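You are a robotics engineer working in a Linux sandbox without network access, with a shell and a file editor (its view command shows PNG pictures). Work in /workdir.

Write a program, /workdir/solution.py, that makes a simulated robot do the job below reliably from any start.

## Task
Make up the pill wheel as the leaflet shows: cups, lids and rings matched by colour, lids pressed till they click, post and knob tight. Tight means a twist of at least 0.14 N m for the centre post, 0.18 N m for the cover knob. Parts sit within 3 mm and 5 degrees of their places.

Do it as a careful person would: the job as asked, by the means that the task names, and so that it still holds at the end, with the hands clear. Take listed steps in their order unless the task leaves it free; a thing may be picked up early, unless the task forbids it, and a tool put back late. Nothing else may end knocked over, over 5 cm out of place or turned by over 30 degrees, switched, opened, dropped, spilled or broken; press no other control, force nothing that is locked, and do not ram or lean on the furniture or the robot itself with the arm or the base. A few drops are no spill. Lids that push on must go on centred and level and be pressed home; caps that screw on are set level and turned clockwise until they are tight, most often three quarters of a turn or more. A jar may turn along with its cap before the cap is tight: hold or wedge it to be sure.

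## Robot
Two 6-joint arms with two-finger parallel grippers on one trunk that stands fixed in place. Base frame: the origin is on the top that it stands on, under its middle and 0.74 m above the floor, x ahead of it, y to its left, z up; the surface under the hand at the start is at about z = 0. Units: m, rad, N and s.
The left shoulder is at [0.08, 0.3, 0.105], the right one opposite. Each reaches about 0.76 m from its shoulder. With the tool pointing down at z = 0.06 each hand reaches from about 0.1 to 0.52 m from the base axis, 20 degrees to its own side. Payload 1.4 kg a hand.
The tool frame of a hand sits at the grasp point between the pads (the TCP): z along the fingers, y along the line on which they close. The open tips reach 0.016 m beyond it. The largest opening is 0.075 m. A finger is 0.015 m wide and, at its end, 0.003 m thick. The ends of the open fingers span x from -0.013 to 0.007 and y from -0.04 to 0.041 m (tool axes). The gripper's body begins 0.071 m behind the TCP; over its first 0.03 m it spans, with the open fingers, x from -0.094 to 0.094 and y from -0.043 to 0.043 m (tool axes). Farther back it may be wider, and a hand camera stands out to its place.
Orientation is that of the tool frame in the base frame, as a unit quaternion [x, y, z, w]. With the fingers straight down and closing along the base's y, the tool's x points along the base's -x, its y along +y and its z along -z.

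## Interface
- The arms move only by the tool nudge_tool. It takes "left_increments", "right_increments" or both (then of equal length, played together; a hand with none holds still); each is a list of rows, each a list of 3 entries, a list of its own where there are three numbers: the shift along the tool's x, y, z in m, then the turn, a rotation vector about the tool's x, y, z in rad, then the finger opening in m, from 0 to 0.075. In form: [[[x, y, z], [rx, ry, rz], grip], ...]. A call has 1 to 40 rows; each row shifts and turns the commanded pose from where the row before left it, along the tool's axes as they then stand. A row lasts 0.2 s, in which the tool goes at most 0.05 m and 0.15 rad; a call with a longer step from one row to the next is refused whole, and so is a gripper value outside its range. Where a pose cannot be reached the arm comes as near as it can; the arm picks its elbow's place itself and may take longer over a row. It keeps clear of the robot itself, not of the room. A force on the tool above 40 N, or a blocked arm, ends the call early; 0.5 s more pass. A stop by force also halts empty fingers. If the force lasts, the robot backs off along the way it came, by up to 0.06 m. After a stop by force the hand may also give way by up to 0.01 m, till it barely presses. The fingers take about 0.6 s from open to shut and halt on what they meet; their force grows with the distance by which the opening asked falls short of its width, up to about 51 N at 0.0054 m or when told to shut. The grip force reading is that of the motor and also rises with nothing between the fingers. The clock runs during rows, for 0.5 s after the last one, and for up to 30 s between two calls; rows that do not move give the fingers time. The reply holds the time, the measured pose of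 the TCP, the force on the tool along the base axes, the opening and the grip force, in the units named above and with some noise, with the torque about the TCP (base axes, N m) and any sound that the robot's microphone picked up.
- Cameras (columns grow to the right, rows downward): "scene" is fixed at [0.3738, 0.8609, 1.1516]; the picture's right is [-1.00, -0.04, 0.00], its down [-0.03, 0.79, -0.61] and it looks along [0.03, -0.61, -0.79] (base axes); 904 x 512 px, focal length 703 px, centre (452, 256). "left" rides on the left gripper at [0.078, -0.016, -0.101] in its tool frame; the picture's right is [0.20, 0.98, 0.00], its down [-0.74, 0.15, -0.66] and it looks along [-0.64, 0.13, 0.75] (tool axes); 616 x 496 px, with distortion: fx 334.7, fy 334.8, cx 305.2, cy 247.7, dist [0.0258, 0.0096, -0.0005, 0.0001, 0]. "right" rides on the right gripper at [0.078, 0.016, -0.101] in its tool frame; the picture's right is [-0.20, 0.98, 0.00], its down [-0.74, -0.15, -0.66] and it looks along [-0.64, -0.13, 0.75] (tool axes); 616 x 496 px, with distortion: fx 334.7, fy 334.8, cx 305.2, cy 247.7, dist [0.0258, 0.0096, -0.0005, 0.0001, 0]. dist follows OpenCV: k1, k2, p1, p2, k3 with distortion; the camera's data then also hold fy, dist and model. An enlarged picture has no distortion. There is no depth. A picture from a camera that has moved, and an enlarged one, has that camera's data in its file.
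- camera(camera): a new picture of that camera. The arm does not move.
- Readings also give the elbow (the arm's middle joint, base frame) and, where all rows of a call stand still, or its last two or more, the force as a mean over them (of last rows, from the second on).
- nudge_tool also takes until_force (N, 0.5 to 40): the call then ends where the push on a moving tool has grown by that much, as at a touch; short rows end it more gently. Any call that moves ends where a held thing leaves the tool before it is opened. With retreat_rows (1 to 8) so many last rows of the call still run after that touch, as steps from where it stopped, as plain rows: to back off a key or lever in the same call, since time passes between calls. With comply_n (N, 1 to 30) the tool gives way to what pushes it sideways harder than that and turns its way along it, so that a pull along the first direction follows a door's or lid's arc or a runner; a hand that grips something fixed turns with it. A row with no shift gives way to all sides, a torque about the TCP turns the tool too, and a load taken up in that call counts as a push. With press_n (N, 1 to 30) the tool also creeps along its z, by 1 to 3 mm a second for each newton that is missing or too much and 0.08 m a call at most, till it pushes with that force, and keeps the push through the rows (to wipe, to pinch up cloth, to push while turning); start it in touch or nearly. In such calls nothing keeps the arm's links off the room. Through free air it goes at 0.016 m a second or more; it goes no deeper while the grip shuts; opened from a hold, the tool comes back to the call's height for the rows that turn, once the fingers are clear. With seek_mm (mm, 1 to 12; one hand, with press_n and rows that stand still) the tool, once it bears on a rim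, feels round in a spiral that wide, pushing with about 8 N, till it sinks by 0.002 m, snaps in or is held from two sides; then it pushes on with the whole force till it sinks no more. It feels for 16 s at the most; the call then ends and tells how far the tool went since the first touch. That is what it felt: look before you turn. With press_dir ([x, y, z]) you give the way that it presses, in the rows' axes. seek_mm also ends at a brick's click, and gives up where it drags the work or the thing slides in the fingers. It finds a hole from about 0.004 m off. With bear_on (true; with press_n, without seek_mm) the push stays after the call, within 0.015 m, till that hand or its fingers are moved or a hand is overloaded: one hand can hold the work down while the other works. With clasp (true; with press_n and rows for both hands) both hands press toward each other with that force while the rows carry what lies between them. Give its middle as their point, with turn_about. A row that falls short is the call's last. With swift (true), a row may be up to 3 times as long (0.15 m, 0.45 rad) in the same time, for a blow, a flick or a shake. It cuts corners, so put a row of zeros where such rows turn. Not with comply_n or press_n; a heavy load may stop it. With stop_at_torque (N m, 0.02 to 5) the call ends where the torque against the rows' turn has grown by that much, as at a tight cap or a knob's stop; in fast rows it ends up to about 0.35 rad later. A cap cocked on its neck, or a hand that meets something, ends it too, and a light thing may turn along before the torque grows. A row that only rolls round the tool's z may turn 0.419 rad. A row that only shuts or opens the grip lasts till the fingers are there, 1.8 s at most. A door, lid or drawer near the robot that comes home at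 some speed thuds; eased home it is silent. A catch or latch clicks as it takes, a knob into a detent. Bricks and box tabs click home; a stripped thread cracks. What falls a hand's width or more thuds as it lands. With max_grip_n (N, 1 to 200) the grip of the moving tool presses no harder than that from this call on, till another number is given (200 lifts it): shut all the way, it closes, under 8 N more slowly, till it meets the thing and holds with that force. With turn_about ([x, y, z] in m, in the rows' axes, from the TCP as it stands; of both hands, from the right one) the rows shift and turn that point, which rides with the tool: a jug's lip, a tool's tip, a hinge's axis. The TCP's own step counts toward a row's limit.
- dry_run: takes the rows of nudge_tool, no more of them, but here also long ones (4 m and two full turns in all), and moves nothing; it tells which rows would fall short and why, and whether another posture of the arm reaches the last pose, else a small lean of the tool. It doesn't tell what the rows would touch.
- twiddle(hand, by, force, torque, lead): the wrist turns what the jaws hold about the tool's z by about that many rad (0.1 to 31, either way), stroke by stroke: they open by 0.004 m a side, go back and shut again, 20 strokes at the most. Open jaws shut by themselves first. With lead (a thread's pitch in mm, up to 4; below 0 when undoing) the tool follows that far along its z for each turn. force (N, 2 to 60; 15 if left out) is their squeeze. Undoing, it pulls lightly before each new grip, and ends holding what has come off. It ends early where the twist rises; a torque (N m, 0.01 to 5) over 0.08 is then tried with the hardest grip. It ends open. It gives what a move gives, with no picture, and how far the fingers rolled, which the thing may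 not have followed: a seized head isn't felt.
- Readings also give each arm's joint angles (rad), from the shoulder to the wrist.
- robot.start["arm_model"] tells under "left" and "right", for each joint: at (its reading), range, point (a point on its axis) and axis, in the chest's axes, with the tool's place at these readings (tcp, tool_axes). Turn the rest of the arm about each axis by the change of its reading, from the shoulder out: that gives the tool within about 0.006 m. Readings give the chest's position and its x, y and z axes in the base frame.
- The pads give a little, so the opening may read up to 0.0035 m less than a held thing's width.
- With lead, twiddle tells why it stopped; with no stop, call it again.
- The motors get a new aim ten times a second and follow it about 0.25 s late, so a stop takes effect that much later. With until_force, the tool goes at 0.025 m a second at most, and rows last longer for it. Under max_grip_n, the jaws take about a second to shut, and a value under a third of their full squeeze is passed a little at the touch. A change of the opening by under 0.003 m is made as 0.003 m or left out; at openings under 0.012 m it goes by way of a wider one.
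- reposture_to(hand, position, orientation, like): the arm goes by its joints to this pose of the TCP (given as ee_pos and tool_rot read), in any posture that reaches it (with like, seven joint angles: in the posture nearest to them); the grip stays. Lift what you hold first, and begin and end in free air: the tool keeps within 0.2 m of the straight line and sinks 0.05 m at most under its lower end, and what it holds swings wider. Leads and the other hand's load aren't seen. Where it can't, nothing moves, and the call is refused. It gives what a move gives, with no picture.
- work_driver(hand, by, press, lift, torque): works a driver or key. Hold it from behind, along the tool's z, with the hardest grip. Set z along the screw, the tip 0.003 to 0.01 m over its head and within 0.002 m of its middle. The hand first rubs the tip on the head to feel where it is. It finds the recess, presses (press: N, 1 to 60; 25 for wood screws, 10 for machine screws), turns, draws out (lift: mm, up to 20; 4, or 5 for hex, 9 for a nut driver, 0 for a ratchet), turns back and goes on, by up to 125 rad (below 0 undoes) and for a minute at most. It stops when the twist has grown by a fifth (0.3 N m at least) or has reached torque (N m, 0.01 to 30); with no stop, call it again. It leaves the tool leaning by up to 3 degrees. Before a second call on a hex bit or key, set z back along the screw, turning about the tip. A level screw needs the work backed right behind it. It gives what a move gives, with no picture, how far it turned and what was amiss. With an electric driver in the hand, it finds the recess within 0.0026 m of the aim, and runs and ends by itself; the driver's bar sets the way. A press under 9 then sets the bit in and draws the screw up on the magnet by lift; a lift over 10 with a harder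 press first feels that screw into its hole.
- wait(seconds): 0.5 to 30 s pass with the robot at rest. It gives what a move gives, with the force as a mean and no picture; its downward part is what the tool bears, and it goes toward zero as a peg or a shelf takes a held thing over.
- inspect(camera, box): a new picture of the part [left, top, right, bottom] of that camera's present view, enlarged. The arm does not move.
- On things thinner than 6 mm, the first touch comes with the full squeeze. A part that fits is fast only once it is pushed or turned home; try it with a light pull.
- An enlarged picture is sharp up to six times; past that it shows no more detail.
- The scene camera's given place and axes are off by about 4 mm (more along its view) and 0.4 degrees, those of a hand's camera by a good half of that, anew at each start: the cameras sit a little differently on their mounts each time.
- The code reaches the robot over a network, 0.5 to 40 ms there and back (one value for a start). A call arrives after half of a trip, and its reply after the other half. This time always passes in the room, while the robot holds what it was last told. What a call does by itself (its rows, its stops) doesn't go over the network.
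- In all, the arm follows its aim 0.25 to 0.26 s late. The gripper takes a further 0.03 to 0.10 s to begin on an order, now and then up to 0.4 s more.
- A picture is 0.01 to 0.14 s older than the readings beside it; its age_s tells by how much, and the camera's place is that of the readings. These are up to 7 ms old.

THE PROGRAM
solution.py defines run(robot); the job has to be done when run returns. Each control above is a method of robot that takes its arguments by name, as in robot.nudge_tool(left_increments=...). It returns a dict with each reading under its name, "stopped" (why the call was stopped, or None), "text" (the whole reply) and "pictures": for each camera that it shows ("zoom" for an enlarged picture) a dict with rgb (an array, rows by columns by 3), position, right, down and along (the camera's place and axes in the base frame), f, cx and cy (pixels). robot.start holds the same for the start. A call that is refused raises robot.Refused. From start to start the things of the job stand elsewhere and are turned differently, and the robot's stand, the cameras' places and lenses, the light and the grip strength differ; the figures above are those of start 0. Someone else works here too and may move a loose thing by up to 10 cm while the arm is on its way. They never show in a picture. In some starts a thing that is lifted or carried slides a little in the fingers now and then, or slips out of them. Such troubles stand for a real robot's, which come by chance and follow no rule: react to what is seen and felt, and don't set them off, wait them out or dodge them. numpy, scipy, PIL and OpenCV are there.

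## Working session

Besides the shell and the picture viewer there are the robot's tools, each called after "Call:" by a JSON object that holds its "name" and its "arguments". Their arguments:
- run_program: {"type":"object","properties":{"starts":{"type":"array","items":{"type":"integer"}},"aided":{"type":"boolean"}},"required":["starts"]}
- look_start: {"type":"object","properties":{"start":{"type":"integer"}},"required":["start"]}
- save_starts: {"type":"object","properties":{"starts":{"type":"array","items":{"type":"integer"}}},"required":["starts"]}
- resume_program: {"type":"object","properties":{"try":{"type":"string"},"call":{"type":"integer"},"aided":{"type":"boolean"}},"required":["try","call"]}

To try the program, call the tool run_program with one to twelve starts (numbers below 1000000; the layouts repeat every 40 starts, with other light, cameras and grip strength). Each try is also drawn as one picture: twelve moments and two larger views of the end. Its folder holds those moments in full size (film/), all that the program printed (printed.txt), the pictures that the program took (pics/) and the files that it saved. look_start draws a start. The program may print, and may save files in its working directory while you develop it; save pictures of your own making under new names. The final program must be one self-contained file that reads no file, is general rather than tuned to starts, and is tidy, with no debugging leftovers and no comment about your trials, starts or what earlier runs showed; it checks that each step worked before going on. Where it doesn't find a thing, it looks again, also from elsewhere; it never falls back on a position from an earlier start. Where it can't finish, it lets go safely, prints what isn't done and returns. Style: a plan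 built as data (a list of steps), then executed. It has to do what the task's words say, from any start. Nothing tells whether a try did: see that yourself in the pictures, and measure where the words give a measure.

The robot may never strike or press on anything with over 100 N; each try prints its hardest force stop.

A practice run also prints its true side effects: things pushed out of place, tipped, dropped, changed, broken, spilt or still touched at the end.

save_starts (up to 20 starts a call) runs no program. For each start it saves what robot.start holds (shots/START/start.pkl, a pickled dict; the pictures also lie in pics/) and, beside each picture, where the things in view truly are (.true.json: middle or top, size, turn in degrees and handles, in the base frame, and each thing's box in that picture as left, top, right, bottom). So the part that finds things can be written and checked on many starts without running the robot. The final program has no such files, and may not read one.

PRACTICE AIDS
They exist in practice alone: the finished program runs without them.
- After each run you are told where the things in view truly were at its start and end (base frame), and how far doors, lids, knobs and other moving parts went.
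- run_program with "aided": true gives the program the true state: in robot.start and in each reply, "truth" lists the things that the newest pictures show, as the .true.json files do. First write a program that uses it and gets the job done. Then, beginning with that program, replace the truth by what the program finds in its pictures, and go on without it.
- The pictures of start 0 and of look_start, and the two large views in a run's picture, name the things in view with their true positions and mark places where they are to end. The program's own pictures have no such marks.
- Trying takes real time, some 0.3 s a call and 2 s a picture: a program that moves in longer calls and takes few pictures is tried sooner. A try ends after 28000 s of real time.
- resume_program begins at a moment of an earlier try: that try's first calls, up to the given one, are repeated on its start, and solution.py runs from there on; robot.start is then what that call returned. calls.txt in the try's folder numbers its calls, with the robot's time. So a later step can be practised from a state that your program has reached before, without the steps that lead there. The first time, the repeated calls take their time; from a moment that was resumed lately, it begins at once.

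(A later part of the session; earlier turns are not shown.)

```bash
cd /workdir && wc -l src/*.py solution.py && cat dev/build.sh && cat src/a_head.py src/b_view.py
```

```text
   106 src/a_head.py
   213 src/b_view.py
   183 src/c_arm.py
   237 src/d_table.py
   180 src/e_survey.py
   178 src/f_sight.py
   199 src/g_hands.py
   143 src/h_fit.py
    79 src/i_plan.py
  1518 solution.py
  3036 total
#!/bin/bash
# usage: build.sh [extra dev files]
cd /workdir; cat src/*.py "$@" > solution.py; python -m py_compile solution.py
"""Makes up the pill wheel: post, cups, lids, cover and knob, in the leaflet's order.

The left hand assembles with its fingers upright. Things beyond that reach are
first fetched to a free spot, by the right hand or by the leaning left hand.
Every grasp and every fit is lined up and checked with the hand's own camera.
"""
import itertools
from dataclasses import dataclass
from functools import cached_property, lru_cache

import cv2
import numpy as np
from scipy.optimize import least_squares
from scipy.spatial import ConvexHull
from scipy.spatial.transform import Rotation

# The kit. Outlines are solids of revolution: (radius, height) of each rim, in metres.
COLOURS = ("red", "orange", "yellow", "green", "blue", "purple", "pink")  # clockwise
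DECK = 0.014
RING_CIRCLE = 0.058
DISC = ((0.1, 0.0), (0.1, 0.0125), (0.0985, DECK))
RING = ((0.021, DECK), (0.021, DECK + 0.009))
STUD_TOP = 0.025
POST_BODY, POST_TOP = 0.042, 0.068
COVER_RADIUS, COVER_ROOF = 0.085, 0.042
SEAT_HEIGHTS = {"post": DECK, "cup": DECK, "lid": DECK + 0.0215, "cover": DECK + 0.002, "knob": DECK + 0.059}
SHAPES = {
    "cup": ((0.015, 0.0), (0.01735, 0.002), (0.0174, 0.0215), (0.0156, 0.0265), (0.0152, 0.028)),
    "lid": ((0.0178, 0.0), (0.0176, 0.0103), (0.0167, 0.0113)),
    "knob": ((0.0143, 0.0), (0.0147, 0.014), (0.012, 0.018)),
    "post": ((0.0126, 0.0), (0.0124, POST_BODY)),
    "cover": ((0.0169, 0.04), (0.0169, 0.0558), (0.016, 0.057)),
}
HUES = {  # first hue, last hue, least and greatest saturation
    "red": (-6, 16, 0.52, 1.0), "orange": (16, 34, 0.62, 1.0), "yellow": (37, 62, 0.6, 1.0),
    "green": (85, 148, 0.25, 1.0), "teal": (150, 192, 0.25, 1.0), "blue": (198, 245, 0.25, 1.0),
    "purple": (250, 308, 0.22, 1.0), "pink": (312, 370, 0.13, 0.56),
}

UP = np.array([0.0, 0.0, 1.0])
FINGERS_DOWN = np.diag([-1.0, 1.0, -1.0])


class Trouble(Exception):
    """A step did not come out as it should."""


def turn(vector):
    return cv2.Rodrigues(np.asarray(vector, float))[0]


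def turn_vector(matrix):
    return Rotation.from_matrix(matrix).as_rotvec()


def heading(angle):
    return np.array([np.cos(angle), np.sin(angle), 0.0])


def bearing(vector):
    return np.arctan2(vector[1], vector[0])


def wrap(angle):
    return (angle + np.pi) % (2 * np.pi) - np.pi


def span(a, b):
    """Distance between two places, seen from above."""
    return float(np.hypot(a[0] - b[0], a[1] - b[1]))


@dataclass
class Pose:
    R: np.ndarray
    p: np.ndarray

    def __matmul__(self, other):
        if isinstance(other, Pose):
            return Pose(self.R @ other.R, self.R @ other.p + self.p)
        return np.asarray(other, float) @ self.R.T + self.p

    def inverse(self):
        return Pose(self.R.T, -self.R.T @ self.p)

    def shifted(self, by):
        return Pose(self.R, self.p + by)

    @property
    def tilt(self):
        return float(np.arccos(np.clip(self.R[2, 2], -1, 1)))


def standing(place, yaw=0.0):
    return Pose(turn(UP * yaw), np.array(place, float))


def facing(yaw, pitch=0.0):
    """Tool axes with a level closing line, the fingers leaning toward yaw by pitch."""
    return turn(UP * yaw) @ turn([0, -pitch, 0]) @ FINGERS_DOWN


def ring_place(colour):
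    return RING_CIRCLE * heading(-2 * np.pi * COLOURS.index(colour) / len(COLOURS))


# ---------------------------------------------------------------- pictures

class View:
    """A picture without distortion, and the pose of the camera that took it."""

    def __init__(self, picture):
        self.focal = np.array([picture["f"], picture.get("fy", picture["f"])], float)
        self.centre = np.array([picture["cx"], picture["cy"]], float)
        self.K = np.array([[self.focal[0], 0, self.centre[0]], [0, self.focal[1], self.centre[1]], [0, 0, 1]])
        rgb = np.ascontiguousarray(picture["rgb"])
        if "dist" in picture:
            rgb = cv2.undistort(rgb, self.K, np.array(picture["dist"], float))
        axes = np.array([picture["right"], picture["down"], picture["along"]], float).T
        self.pose = Pose(Rotation.from_matrix(axes).as_matrix(), np.array(picture["position"], float))
        self.size = np.array(rgb.shape[1::-1])
        self.rgb = rgb.astype(np.float32) / 255
        self.light = self.rgb ** 2.2
        self.tone = cv2.transform(np.log(self.rgb + 0.08), np.array([[1, -1, 0], [0, -1, 1], [0.13, 0.13, 0.13]]))
        smooth = cv2.GaussianBlur(self.rgb, (0, 0), 0.8)
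        self.hue, self.sat, self.val = cv2.split(cv2.cvtColor(smooth, cv2.COLOR_RGB2HSV))
        wood = (self.hue > 26) & (self.hue < 47) & (self.sat > 0.24) & (self.sat < 0.6) & (self.val > 0.35)
        enough = wood.mean() > 0.03
        self.wood_val = float(np.percentile(self.val[wood], 60)) if enough else float(np.median(self.val))
        self.wood_sat = float(np.median(self.sat[wood])) if enough else 0.38
        self.masks = {"wood": wood.astype(np.float32)}

    def project(self, points):
        local = (np.asarray(points, float) - self.pose.p) @ self.pose.R
        return local[..., :2] / np.maximum(local[..., 2:], 1e-3) * self.focal + self.centre

    def scale(self, point):
        """Pixels to a metre at that point."""
        return self.focal[0] / max((point - self.pose.p) @ self.pose.R[:, 2], 1e-3)

    def shows(self, point, margin=0.0):
        """Whether the point, with this many metres round it, is inside the picture."""
        pixel, rim = self.project(point), margin * self.scale(point)
        return bool((pixel > rim).all() and (pixel < self.size - rim).all())

    def mask(self, paint):
        """How well each pixel agrees with a paint, from 0 to 1."""
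        if paint not in self.masks:
            value = self.val / self.wood_val
            if paint in HUES:
                first, last, least, most = HUES[paint]
                found = ((self.hue - first) % 360 < last - first) & (self.sat > least) & (self.sat <= most) & (value > 0.14)
            elif paint.startswith("pale"):
                first, last = HUES[paint.split()[1]][:2]
                found = ((self.hue - first + 8) % 360 < last - first + 16) & (self.sat > 0.08)
            elif paint == "grey":
                found = np.clip((0.85 - self.sat / self.wood_sat) / 0.3, 0, 1) * (value > 0.3) * (value < 1.0)
            elif paint == "clear":
                found = np.clip((0.85 - self.sat / self.wood_sat) / 0.3, 0, 1) * (value > 0.45)
            elif paint == "paper":
                found = (self.sat < 0.55 * self.wood_sat) & (value > 0.6)
            elif paint == "white":
                whiteness = self.val * (1 - self.sat)
                found = np.clip((whiteness / np.median(whiteness) - 1.1) / 0.2, 0, 1)
            else:
                found = (value < 0.48) & (self.sat < 0.4)
            self.masks[paint] = found.astype(np.float32)
        return self.masks[paint]


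class Camera:
    def __init__(self, robot, name):
        self.robot, self.name = robot, name
        first = View(robot.start["pictures"][name])
        self.given, self.focal, self.centre, self.size = first.pose, first.focal, first.centre, first.size

    def view(self, pose, at=None, radius=0.04):
        """A new picture; enlarged round a point, if one is named, as seen from the camera's pose."""
        if at is None:
            return View(self.robot.camera(camera=self.name)["pictures"][self.name])
        local = pose.inverse() @ at
        depth = max(local[2], 0.03)
        half = self.size * np.clip(radius * self.focal[0] * np.linalg.norm(local) / depth ** 2 / self.size[1], 1 / 12, 0.5)
        middle = np.clip(local[:2] / depth * self.focal + self.centre, half, self.size - half)
        box = np.concatenate([middle - half, middle + half]).round().tolist()
        return View(self.robot.inspect(camera=self.name, box=box)["pictures"]["zoom"])

    def look(self, at=None, radius=0.04):
        return self.view(self.given, at, radius)


def sample(image, pixels):
    grid = np.asarray(pixels, np.float32)
    rows = grid.reshape(-1, grid.shape[-2], 2)
    return cv2.remap(image, rows, None, cv2.INTER_LINEAR).reshape(grid.shape[:-1] + image.shape[2:])


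def rims(shape, place=(0.0, 0.0, 0.0), count=60):
    angles = np.linspace(0, 2 * np.pi, count, endpoint=False)
    circle = np.stack([np.cos(angles), np.sin(angles), 0 * angles], 1)
    return np.concatenate([circle * radius + UP * height for radius, height in shape]) + place


def silhouette(view, pose, points):
    pixels = view.project(pose @ points).astype(np.float32)
    order = cv2.convexHull(pixels, returnPoints=False)[:, 0]
    return points[order], pixels[order]


def outline(view, pose, points, count=64):
    """Evenly spaced points on a convex solid's outline, their pixels and outward normals."""
    corners, pixels = silhouette(view, pose, points)
    sides = np.roll(pixels, -1, 0) - pixels
    lengths = np.linalg.norm(sides, axis=1) + 1e-9
    ends = np.cumsum(lengths)
    along = (np.arange(count) + 0.5) * ends[-1] / count
    side = np.searchsorted(ends, along)
    part = (1 - (ends[side] - along) / lengths[side])[:, None]
    spots = corners[side] * (1 - part) + np.roll(corners, -1, 0)[side] * part
    seen = view.project(pose @ spots)
    normals = sides[side][:, ::-1] * [1, -1] / lengths[side][:, None]
    normals *= np.sign(((seen - pixels.mean(0)) * normals).sum(1))[:, None]
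    return spots, seen, normals


def paint_tone(view, paint, pixels):
    """The colour that a paint has within this outline, or None if it isn't there."""
    left, top = np.clip(pixels.min(0), 0, view.size).astype(int)
    right, bottom = np.clip(pixels.max(0) + 1, 0, view.size).astype(int)
    inside = np.zeros((bottom - top, right - left), np.uint8)
    if inside.size:
        cv2.fillConvexPoly(inside, (pixels - [left, top]).astype(np.int32), 1)
    tones = view.tone[top:bottom, left:right][inside * view.mask(paint)[top:bottom, left:right] > 0.5]
    return np.median(tones, axis=0) if len(tones) > 10 else None


def edge_offsets(view, paint, pixels, normals, reach):
    """How far along each normal the paint ends; nan where it doesn't, or where a finger hides it."""
    tone = paint_tone(view, paint, pixels)
    if tone is None:
        return np.full(len(pixels), np.nan)
    steps = np.arange(-reach - 5, reach + 5.1, 0.5)
    line = pixels[:, None] + normals[:, None] * steps[:, None]
    unlike = np.square(sample(view.tone, line) - tone).sum(2)
    total = np.cumsum(1 - np.minimum(unlike / max(np.percentile(unlike[:, -4:].mean(1), 45), 0.01), 1), 1)
    fall = (2 * total[:, 7:-7] - total[:, :-14] - total[:, 14:]) / 7
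    near = 1 - 0.4 * (steps[7:-7] / (reach + 2)) ** 2
    best = np.argmax(fall * near, 1)
    rough = steps[7:-7][best] + 0.25
    change = np.square(np.diff(sample(view.light, line), axis=1)).sum(2) + 1e-12
    middles = steps[:-1] + 0.25
    for width in (2.0, 1.5):
        weight = change * np.exp(-0.5 * ((middles - rough[:, None]) / width) ** 2)
        rough = (weight * middles).sum(1) / weight.sum(1)
    beyond = pixels + normals * (rough[:, None] + 4)
    good = ((beyond > 6) & (beyond < view.size - 6)).all(1) & (fall[np.arange(len(best)), best] > 0.2)
    return np.where(good & (sample(view.mask("dark"), beyond) < 0.5), rough, np.nan)


def fit(view, solids, guess, slack, sway, hidden_by=()):
    """Pulls the outlines of painted solids onto the picture's edges.

    slack (m) and sway (rad) say how far off the guess may be; hidden_by lists pixel
    polygons where no edge is to be taken. Returns the pose and the share of the
    outline that lies on an edge.
    """
    middle = np.mean([points.mean(0) for _, points in solids], 0)
    pose, share = guess, 0.0
    widest = max(3.0, min(40.0, np.max(slack) * view.scale(guess @ middle)))
    looseness = np.concatenate([np.broadcast_to(slack, 3), np.broadcast_to(sway, 3)])
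    for reach in (widest, 0.6 * widest + 1, 0.25 * widest + 2, 3.0, 2.5):
        shapes = [(paint, silhouette(view, pose, points)[1]) for paint, points in solids]
        found, count = [], 0
        for index, (paint, points) in enumerate(solids):
            spots, pixels, normals = outline(view, pose, points)
            covers = [s for i, (p, s) in enumerate(shapes) if p == paint and i != index] + list(hidden_by)
            free = np.array([all(cv2.pointPolygonTest(c, tuple(map(float, u)), True) < -3 for c in covers) for u in pixels])
            offsets = edge_offsets(view, paint, pixels, normals, reach)
            good = free & np.isfinite(offsets)
            count += free.sum()
            found.append((spots[good], (pixels + normals * offsets[:, None])[good], normals[good]))
        spots, edges, normals = (np.concatenate(column) for column in zip(*found))
        if len(spots) < 12:
            return guess, 0.0
        for _ in range(4):
            world, pivot = pose @ spots, pose @ middle
            miss = ((view.project(world) - edges) * normals).sum(1)
            pull = np.stack([((view.project(world + 1e-5 * axis) - edges) * normals).sum(1) - miss for axis in np.eye(3)], 1) / 1e-5
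            slopes = np.hstack([pull, np.cross(world - pivot, pull)])
            weights = 1 / (1 + (miss / (0.3 * reach)) ** 2) / max(4.0, 0.1 * reach ** 2)
            moved = np.concatenate([pivot - guess @ middle, turn_vector(pose.R @ guess.R.T)])
            normal = slopes.T @ (slopes * weights[:, None]) + np.diag(looseness ** -2.0)
            step = -np.linalg.solve(normal, slopes.T @ (weights * miss) + moved * looseness ** -2.0)
            R = turn(step[3:]) @ pose.R
            pose = Pose(R, pivot + step[:3] - R @ middle)
        share = float(np.sum(np.abs(miss) < 1.0 + 0.00025 * view.scale(pivot))) / max(count, 1)
    return pose, share


def match(view, paint, points, guess, slack):
    """Slides a solid's silhouette over the picture; returns the pose where it agrees best, and how well."""
    middle = guess @ points.mean(0)
    at = view.project(middle)
    shape = silhouette(view, guess, points)[1] - at
    shrink = min(1.0, 14 / np.abs(shape).max())
    body = np.zeros((45, 45), np.uint8)
    cv2.fillConvexPoly(body, np.round(shape * shrink + 22).astype(np.int32), 1)
    band = cv2.dilate(body, np.ones((9, 9), np.uint8)) - body
    kernel = (body / body.sum() - 0.7 * band / band.sum()).astype(np.float32)
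    small = cv2.resize(view.mask(paint), None, fx=shrink, fy=shrink, interpolation=cv2.INTER_AREA)
    score = cv2.filter2D(small, -1, kernel, borderType=cv2.BORDER_CONSTANT)
    pixels = (np.stack(np.indices(score.shape)[::-1], -1) + 0.5) / shrink - 0.5
    score[np.linalg.norm(pixels - at, axis=2) > slack * view.scale(middle) + 1 / shrink] = -1
    best = np.unravel_index(np.argmax(score), score.shape)
    shift = view.pose.R[:, :2] @ (pixels[best] - at) / view.scale(middle)
    ray = (middle + shift - view.pose.p) / np.linalg.norm(middle + shift - view.pose.p)
    return guess.shifted(shift + ray * np.clip(shift[2] / max(-ray[2], 0.1), -slack, slack)), float(score[best])
```

```bash
cd /workdir && cat src/c_arm.py src/d_table.py
```

```text
# ---------------------------------------------------------------- arms

UPPER_ARM, FOREARM, WRIST_LINK = 0.264, 0.2522, 0.074
SHOULDER_OUT, SHOULDER_UP, ELBOW_BEND = 0.02, 0.105, 0.2404
CRANK = np.array([0.044, 0.0, 0.1664])  # from the grasp point to the wrist
WIDE_OPEN = 0.075
STILL = [0.0, 0.0, 0.0]
# What an arm's readings may be off by: joint zeros, place and slant of its foot, droop of the wrist, camera mount.
ERROR_SPREAD = np.array([0.02] * 3 + [0.05] * 3 + [0.015] * 3 + [0.008] * 2 + [0.02] * 2 + [0.004] * 3)


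def linkage(root, joints):
    """Shoulder, elbow, forearm's end and wrist, and the pose of the tool."""
    swing, lift, elbow, nod, lean, roll = joints
    out = heading(swing)
    pitch = np.pi - ELBOW_BEND - lift - elbow - nod
    links = [root + SHOULDER_OUT * out + SHOULDER_UP * UP]
    for length, slope in ((UPPER_ARM, lift), (FOREARM, lift + elbow), (WRIST_LINK, np.pi - pitch)):
        links.append(links[-1] + length * (np.sin(slope) * out + np.cos(slope) * UP))
    axes = wrist_axes(swing, pitch, lean, roll)
    return np.array(links), Pose(axes @ FINGERS_DOWN, links[-1] - axes @ CRANK)


def wrist_axes(swing, pitch, lean, roll):
    return turn(UP * swing) @ turn([0, -pitch, 0]) @ turn([lean, 0, 0]) @ turn(UP * roll)


def to_polar(root, pose):
    """Swing and radius of the wrist, height of the grasp point, and the hand's pitch, lean and roll."""
    axes = pose.R @ FINGERS_DOWN
    wrist = pose.p + axes @ CRANK - root
    local = turn(-UP * bearing(wrist)) @ axes
    return np.array([bearing(wrist), np.hypot(wrist[0], wrist[1]), pose.p[2], np.arctan2(-local[0, 2], local[2, 2]),
                     -np.arcsin(np.clip(local[1, 2], -1, 1)), np.arctan2(local[1, 0], local[1, 1])])


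def from_polar(root, polar):
    swing, radius, height, pitch, lean, roll = polar
    axes = wrist_axes(swing, pitch, lean, roll)
    place = root + radius * heading(swing) - axes @ CRANK
    return Pose(axes @ FINGERS_DOWN, np.array([place[0], place[1], height]))


def joints_for(root, pose):
    swing, radius, height, pitch, lean, roll = to_polar(root, pose)
    out = radius - WRIST_LINK * np.sin(pitch) - SHOULDER_OUT
    up = height + (pose.R @ FINGERS_DOWN @ CRANK)[2] + WRIST_LINK * np.cos(pitch) - SHOULDER_UP
    stretch = (out ** 2 + up ** 2 - UPPER_ARM ** 2 - FOREARM ** 2) / (2 * UPPER_ARM * FOREARM)
    elbow = np.arccos(np.clip(stretch, -1, 1))
    lift = np.arctan2(out, up) - np.arctan2(FOREARM * np.sin(elbow), UPPER_ARM + FOREARM * np.cos(elbow))
    return np.array([swing, lift, elbow, np.pi - ELBOW_BEND - pitch - lift - elbow, lean, roll])


def joint_errors(joints, errors):
    pitch = np.pi - ELBOW_BEND - joints[1:4].sum()
    return errors[:6] + [0, 0, 0, errors[11] * np.sin(pitch), errors[12] * np.sin(joints[4]), 0]


class Arm:
    """One arm. Its poses are true ones; what the motors read is corrected by the calibration."""

    def __init__(self, robot, side):
        self.robot, self.side = robot, side
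        self.sign = 1 if side == "left" else -1
        self.root = np.array([0.06, 0.3 * self.sign, 0.0])
        back, inward = 2.58, 3.02
        self.lowest = np.array([-inward if self.sign > 0 else -back, -1.53, 0.06, -1.53, -1.53, -2.05])
        self.highest = np.array([back if self.sign > 0 else inward, 2.05, 2.8, 1.53, 1.53, 2.05])
        self.errors = np.zeros(len(ERROR_SPREAD))
        self.calibrated = False
        self.gap = WIDE_OPEN
        self.load = self.hold = None  # the thing in the hand, and its pose in the tool's axes
        self.hold_as_seen = None
        self.clicked = False
        self.note(robot.start)
        self.camera = Camera(robot, side)
        self.mount = self.reading.inverse() @ self.camera.given
        self.mount_shift = np.zeros(3)

    def note(self, reply):
        self.reply = reply
        self.reading = Pose(Rotation.from_quat(reply[self.side + "_tool_rot"]).as_matrix(),
                            np.array(reply[self.side + "_ee_pos"], float))
        self.opening = reply[self.side + "_opening"]

    def foot(self, errors):
        slant = turn([errors[9], errors[10], 0])
        return Pose(slant, self.root - slant @ self.root + errors[6:9])

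    def true_pose(self, reading, errors):
        joints = joints_for(self.root, reading)
        return self.foot(errors) @ linkage(self.root, joints + joint_errors(joints, errors))[1]

    def lens(self, errors):
        """The camera's pose in the tool's axes."""
        return Pose(turn(errors[13:16]) @ self.mount.R, self.mount.p + self.mount_shift)

    @property
    def pose(self):
        return self.true_pose(self.reading, self.errors)

    def joints(self, pose):
        """What the joints have to read for the tool to be there."""
        true = joints_for(self.root, self.foot(self.errors).inverse() @ pose)
        return true - joint_errors(true - joint_errors(true, self.errors), self.errors)

    def reserve(self, pose):
        """How far the nearest joint stays from its stop, in rad; negative beyond reach."""
        read = self.joints(pose)
        both = np.array([read, read + joint_errors(read, self.errors)])
        return float(min((both - self.lowest).min(), (self.highest - both).min()))

    def aim(self, pose):
        """The reading that brings the tool there, or as near as the joints allow."""
        return linkage(self.root, np.clip(self.joints(pose), self.lowest + 0.01, self.highest - 0.01))[1]

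    def nearest(self, pose):
        return pose if self.reserve(pose) > 0.01 else self.true_pose(self.aim(pose), self.errors)

    def rows(self, path):
        rows, last = [], self.reading
        for pose in path:
            aim = self.aim(pose)
            for between in line(last, aim, 0.045, 0.14):
                step = last.inverse() @ between
                rows.append([step.p.tolist(), turn_vector(step.R).tolist(), self.gap])
                last = between
        return rows

    def play(self, rows, **options):
        for first in range(0, len(rows), 40):
            self.note(self.robot.nudge_tool(**{self.side + "_increments": rows[first:first + 40]}, **options))
            self.clicked |= any(sound in self.reply["text"] for sound in ("snap", "click"))
            if self.reply["stopped"]:
                if "seek_mm" in options or "stop_at_torque" in options and "torque" in self.reply["stopped"]:
                    return True
                raise Trouble(f"the {self.side} arm {self.reply['stopped']}")
        return False

    def pause(self, count=1):
        return [[STILL, STILL, self.gap]] * count

    def follow(self, path, **options):
        return self.play(self.rows(path) + self.pause(), **options)

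    def move(self, goal, pace=0.02, **options):
        return self.follow(line(self.pose, goal, pace, 0.12), **options)

    def settle(self, goal, within=0.001, tries=4):
        """Nudges the trailing joints on until the tool is at the goal; tells whether it got there."""
        for attempt in range(tries + 1):
            miss = self.pose.inverse() @ goal
            if np.linalg.norm(miss.p * [1, 1, 0.6]) < within and np.linalg.norm(turn_vector(miss.R)) < 20 * within:
                return True
            if attempt < tries:
                self.move(goal)
        return False

    def press(self, force, rows=8, **options):
        """Creeps straight down until it pushes with that force."""
        return self.play(self.pause(rows), press_n=force, press_dir=(self.pose.R.T @ -UP).tolist(), **options)

    def jaws(self, gap, **options):
        self.gap = float(np.clip(gap, 0, WIDE_OPEN))
        self.play(self.pause(3), **options)

    def grips(self, thing):
        return abs(self.opening + 0.001 - thing.width) < 0.003

    def look(self, at=None, radius=0.04):
        view = self.camera.view(self.pose @ self.lens(self.errors), at, radius)
        self.reading = view.pose @ self.mount.inverse()
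        view.pose = self.pose @ self.lens(self.errors)
        return view


def line(start, end, pace, twist):
    """Poses in even steps after start, up to end."""
    shift, swivel = end.p - start.p, turn_vector(end.R @ start.R.T)
    count = int(max(np.linalg.norm(shift) / pace, np.linalg.norm(swivel) / twist)) + 1
    return [Pose(turn(swivel * k / count) @ start.R, start.p + shift * k / count) for k in range(1, count + 1)]


# ---------------------------------------------------------------- the table and the room on it

BULK = {  # radius, bottom and top of the cylinders that enclose each kind of thing
    "cup": ((0.0175, 0.0, 0.028),), "lid": ((0.018, 0.0, 0.011),), "knob": ((0.015, 0.0, 0.018),),
    "post": ((0.013, 0.0, POST_BODY), (0.003, POST_BODY, POST_TOP)),
    "cover": ((COVER_RADIUS, 0.0, COVER_ROOF), (0.017, COVER_ROOF, 0.057)),
}
PAGE_WIDTH, PAGE_HEIGHT, PAGE_LEAN = 0.42, 0.297, 0.49
WALL_BEHIND_PAGE = 0.22
FIXTURES = np.array([[0, 0, 0.05, 0.04], [0, 0, 0.04, 0.1]]  # x, y, radius, top: the mast's foot and the arms' feet
                    + [[0.06, y, 0.045, 0.15] for y in (-0.3, 0.3)]
                    + [[0.06 + x, y + side, 0.024, 0.012] for y in (-0.3, 0.3) for x in (-0.016, 0.016)
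                       for side in (-0.08, -0.05, 0.05, 0.08)])
MAST = np.array([[-0.35 * rise, 0, 0.08 + rise, 0.025] for rise in np.arange(0.02, 0.45, 0.025)])


@dataclass(eq=False)
class Thing:
    """A loose part. Its pose has the origin in the middle of its underside, and z along its axis."""
    kind: str
    paint: str
    pose: Pose = None
    fitted: bool = False

    def __str__(self):
        return f"{self.paint} {self.kind}" if self.kind in ("cup", "lid") else self.kind

    @cached_property
    def points(self):
        return rims(SHAPES[self.kind])

    @property
    def middle(self):
        return self.pose @ self.points.mean(0)

    @property
    def upright(self):
        return self.pose.tilt < 0.4

    @property
    def radius(self):
        return BULK[self.kind][0][0]

    @property
    def width(self):
        """Where the fingers take it."""
        return 2 * max(radius for radius, _ in SHAPES[self.kind])

    def pillars(self, pose):
        if pose.tilt < 0.4:
            return [[*pose.p[:2], radius, pose.p[2] + top] for radius, _, top in BULK[self.kind]]
        discs = [(pose @ (UP * height), radius) for radius, bottom, top in BULK[self.kind]
                 for height in np.linspace(bottom, top, 4)]
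        return [[*middle[:2], radius, middle[2] + radius] for middle, radius in discs]

    @cached_property
    def shell(self):
        """Points that stand for the thing while it is carried."""
        circles = [(radius, height) for radius, bottom, top in BULK[self.kind] for height in (bottom, top)]
        circles += [(radius, 0.0) for radius in np.arange(0.01, self.radius - 0.01, 0.025)]
        return rims(circles, count=24 if self.kind == "cover" else 8)


@lru_cache(maxsize=64)
def hand_balls(gap, sign):
    """Spheres that fill the fingers, the gripper and its camera: x, y, z in the tool's axes, and radius."""
    balls = []
    for z in (0.0145, 0.008, 0.0, -0.01, -0.022, -0.036, -0.052):
        radius = np.interp(z, (-0.06, -0.04, -0.02, 0.0, 0.016), (0.013, 0.011, 0.0065, 0.003, 0.0015))
        first, last = 0.007 - radius, z - 0.021 + 1.4 * radius
        for x in np.linspace(first, last, int((first - last) / max(1.3 * radius, 0.005)) + 2):
            balls += [[x, side * (gap / 2 + radius), z, radius] for side in (-1, 1)]
    balls += [[x, y, -0.085, 0.02] for x in (-0.076, -0.044, -0.012) for y in (-0.025, 0.0, 0.025)]
    balls += [[-0.044, 0, z, 0.033] for z in (-0.11, -0.14)]
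    balls += [[0.03, -0.006 * sign, -0.12, 0.01], [0.055, -0.011 * sign, -0.115, 0.01], [0.084, -0.017 * sign, -0.109, 0.021]]
    return np.array(balls)


def arm_balls(arm, pose, gap):
    """Spheres for the hand, for wrist and forearm, and for the upper arm."""
    hand = hand_balls(round(gap, 3), arm.sign)
    joints = joints_for(arm.root, pose)
    shoulder, elbow, cuff, wrist = linkage(arm.root, joints)[0]
    ahead = np.cross(wrist - cuff, np.cross(heading(joints[0]), UP)) / -WRIST_LINK
    fore = [wrist, wrist + 0.055 * ahead] + [cuff + (elbow - cuff) * part for part in np.linspace(0, 1, 6)]
    upper = [shoulder + (elbow - shoulder) * part for part in np.linspace(0, 1, 7)]
    return (np.column_stack([pose @ hand[:, :3], hand[:, 3]]),
            np.column_stack([fore, np.full(len(fore), 0.038)]), np.column_stack([upper, np.full(len(upper), 0.033)]))


def gap_to_pillars(balls, pillars):
    if not len(pillars):
        return 1.0
    aside = np.linalg.norm(balls[:, None, :2] - pillars[:, :2], axis=2) - pillars[:, 2]
    above = balls[:, None, 2] - pillars[:, 3]
    distance = np.hypot(np.maximum(aside, 0), np.maximum(above, 0)) + np.minimum(np.maximum(aside, above), 0)
    return float((distance - balls[:, 3:]).min())


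def gap_to_balls(balls, others):
    return float((np.linalg.norm(balls[:, None, :3] - others[:, :3], axis=2) - balls[:, 3:] - others[:, 3]).min())


class Table:
    """What is known to stand on the table."""

    def __init__(self, robot):
        self.left, self.right = self.arms = Arm(robot, "left"), Arm(robot, "right")
        self.scene = Camera(robot, "scene")
        self.wheel = None  # its x points to the red ring
        self.leaflet = None  # origin in the middle of the page's lower edge, x out of the page
        self.last_seen = np.array([0.35, 0.15, 0.0])  # where a search begins
        self.ground = FIXTURES[:, :2].tolist()  # places known to lie on the table
        self.post, self.cover, self.knob = Thing("post", "grey"), Thing("cover", "white"), Thing("knob", "teal")
        self.cups = {colour: Thing("cup", colour) for colour in COLOURS}
        self.lids = {colour: Thing("lid", colour) for colour in COLOURS}
        self.things = [self.post, *self.cups.values(), *self.lids.values(), self.cover, self.knob]

    def seat(self, thing):
        """Where the thing belongs, in the wheel's axes."""
        centre = ring_place(thing.paint) if thing.kind in ("cup", "lid") else np.zeros(3)
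        return centre + UP * SEAT_HEIGHTS[thing.kind]

    def move_wheel(self, pose):
        for thing in self.things:
            if thing.fitted:
                thing.pose = standing(pose @ self.seat(thing))
        self.wheel = pose

    def lose(self, thing):
        self.last_seen, thing.pose = thing.pose.p, None

    def lose_wheel(self):
        self.last_seen, self.wheel = self.wheel.p, None

    def standing_things(self):
        held = [arm.load for arm in self.arms]
        return [thing for thing in self.things if thing.pose is not None and thing not in held]

    def missing(self):
        return [thing for thing in self.things if thing.pose is None]

    def other(self, arm):
        return self.right if arm is self.left else self.left

    @property
    def fixtures(self):
        """The robot's own feet, where the calibration has found them to stand."""
        return FIXTURES + np.append(self.left.errors[6:8], (0, 0))

    def pillars(self, without=None):
        pillars = [pillar for thing in self.standing_things() if thing is not without for pillar in thing.pillars(thing.pose)]
        if self.wheel is not None:
            x, y, z = self.wheel.p
            pillars += [[x, y, 0.1, z + DECK], [x, y, 0.004, z + STUD_TOP]]
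            pillars += [[*(self.wheel @ ring_place(colour))[:2], RING[1][0], z + RING[1][1]] for colour in COLOURS]
        return np.array(pillars + self.fixtures.tolist())

    def gap_to_leaflet(self, balls):
        if self.leaflet is None:
            return 1.0
        x, y, z = (self.leaflet.inverse() @ balls[:, :3]).T
        beyond = np.array([x * np.cos(PAGE_LEAN) + z * np.sin(PAGE_LEAN), np.abs(y) - PAGE_WIDTH / 2,
                           z - PAGE_HEIGHT * np.cos(PAGE_LEAN)])
        page = np.linalg.norm(np.maximum(beyond, 0), axis=0) + np.minimum(beyond.max(0), 0)
        return float((np.minimum(page, x + WALL_BEHIND_PAGE) - balls[:, 3]).min())


class Room:
    """Tells how much room one arm has at a pose, among the things as they stand now."""

    def __init__(self, table, arm, target=None, target_pose=None, other_arm=False):
        self.table, self.arm = table, arm
        self.pillars = table.pillars(without=target)
        self.aimed_at = np.array(target.pillars(target_pose) if target_pose is not None else [])
        self.balls = MAST
        if other_arm:
            other = table.other(arm)
            self.balls = np.vstack([MAST, *arm_balls(other, other.pose, other.gap)])

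    def at(self, pose, gap, carried=None):
        hand, fore, upper = arm_balls(self.arm, pose, gap)
        if carried is not None:
            hand = np.vstack([hand, np.column_stack([pose @ carried, np.zeros(len(carried))])])
        moving = np.vstack([hand, fore])
        # The table, the thing aimed at and the arm itself are well known, so the hand may come nearer to them.
        known = min((moving[:, 2] - moving[:, 3]).min(), gap_to_pillars(moving, self.aimed_at),
                    gap_to_balls(np.vstack([hand, fore[:2]]), upper))
        return min(3 * known + 0.006, gap_to_pillars(moving, self.pillars), gap_to_balls(np.vstack([moving, upper]), self.balls),
                   self.table.gap_to_leaflet(moving))


def route(table, arm, goal):
    """A path to the goal: up as far as needed, round the arm's foot, drawn in if need be, and down."""
    room = Room(table, arm, other_arm=True)
    carried = None if arm.load is None else arm.hold @ arm.load.shell
    wanted = 0.025 if arm.calibrated else 0.04
    ends = [(pose.p, room.at(pose, arm.gap, carried) - 0.003) for pose in (arm.pose, goal)]
    start, end = (to_polar(arm.root, pose) for pose in (arm.pose, goal))
    hanging = 0.016 if carried is None else max(pose.p[2] - (pose @ carried)[:, 2].min() for pose in (arm.pose, goal))
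    lowest = hanging + (POST_TOP + 0.02 if table.missing() else 0.05)
    options = []
    for tucked, height in itertools.product((1.0, 0.32, 0.24, 0.18), np.arange(lowest, 0.22, 0.02)):
        corners = [start.copy() for _ in range(3)] + [end.copy() for _ in range(3)]
        for index in (1, 2, 3, 4):
            corners[index][2] = max(corners[index][2], height)
        for index in (2, 3):
            corners[index][1] = min(corners[index][1], tucked)
        path = []
        for a, b in zip(corners, corners[1:]):
            count = int(np.ceil(np.linalg.norm((b - a) / [0.03 / max(a[1], b[1], 0.25), 0.03, 0.025, 0.11, 0.11, 0.135])))
            path += [arm.nearest(from_polar(arm.root, a + (b - a) * k / count)) for k in range(1, count + 1)]
        spare = min((room.at(pose, arm.gap, carried) - min(wanted, *(had + 0.25 * span(pose.p, place) for place, had in ends))
                     for pose in path), default=0.0)
        if spare >= 0:
            return path
        options.append((spare, path))
    spare, path = max(options, key=lambda option: option[0])
    if spare < 0.008 - wanted:
        raise Trouble(f"the {arm.side} arm has no free way")
    return path


def travel(table, arm, goal):
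    """Takes the hand to the goal, or as near as it reaches, with the other arm out of the way."""
    park(table, table.other(arm))
    arm.follow(route(table, arm, arm.nearest(goal)))


def park(table, arm):
    room = Room(table, arm)
    berths = [from_polar(arm.root, [swing * arm.sign, 0.2, 0.15, 0, 0, 0]) for swing in (1.5, 1.9, 1.0)]
    berth = max(berths, key=lambda pose: min(room.at(pose, WIDE_OPEN), 0.05))
    if span(arm.pose.p, berth.p) > 0.06:
        arm.follow(route(table, arm, berth))
```

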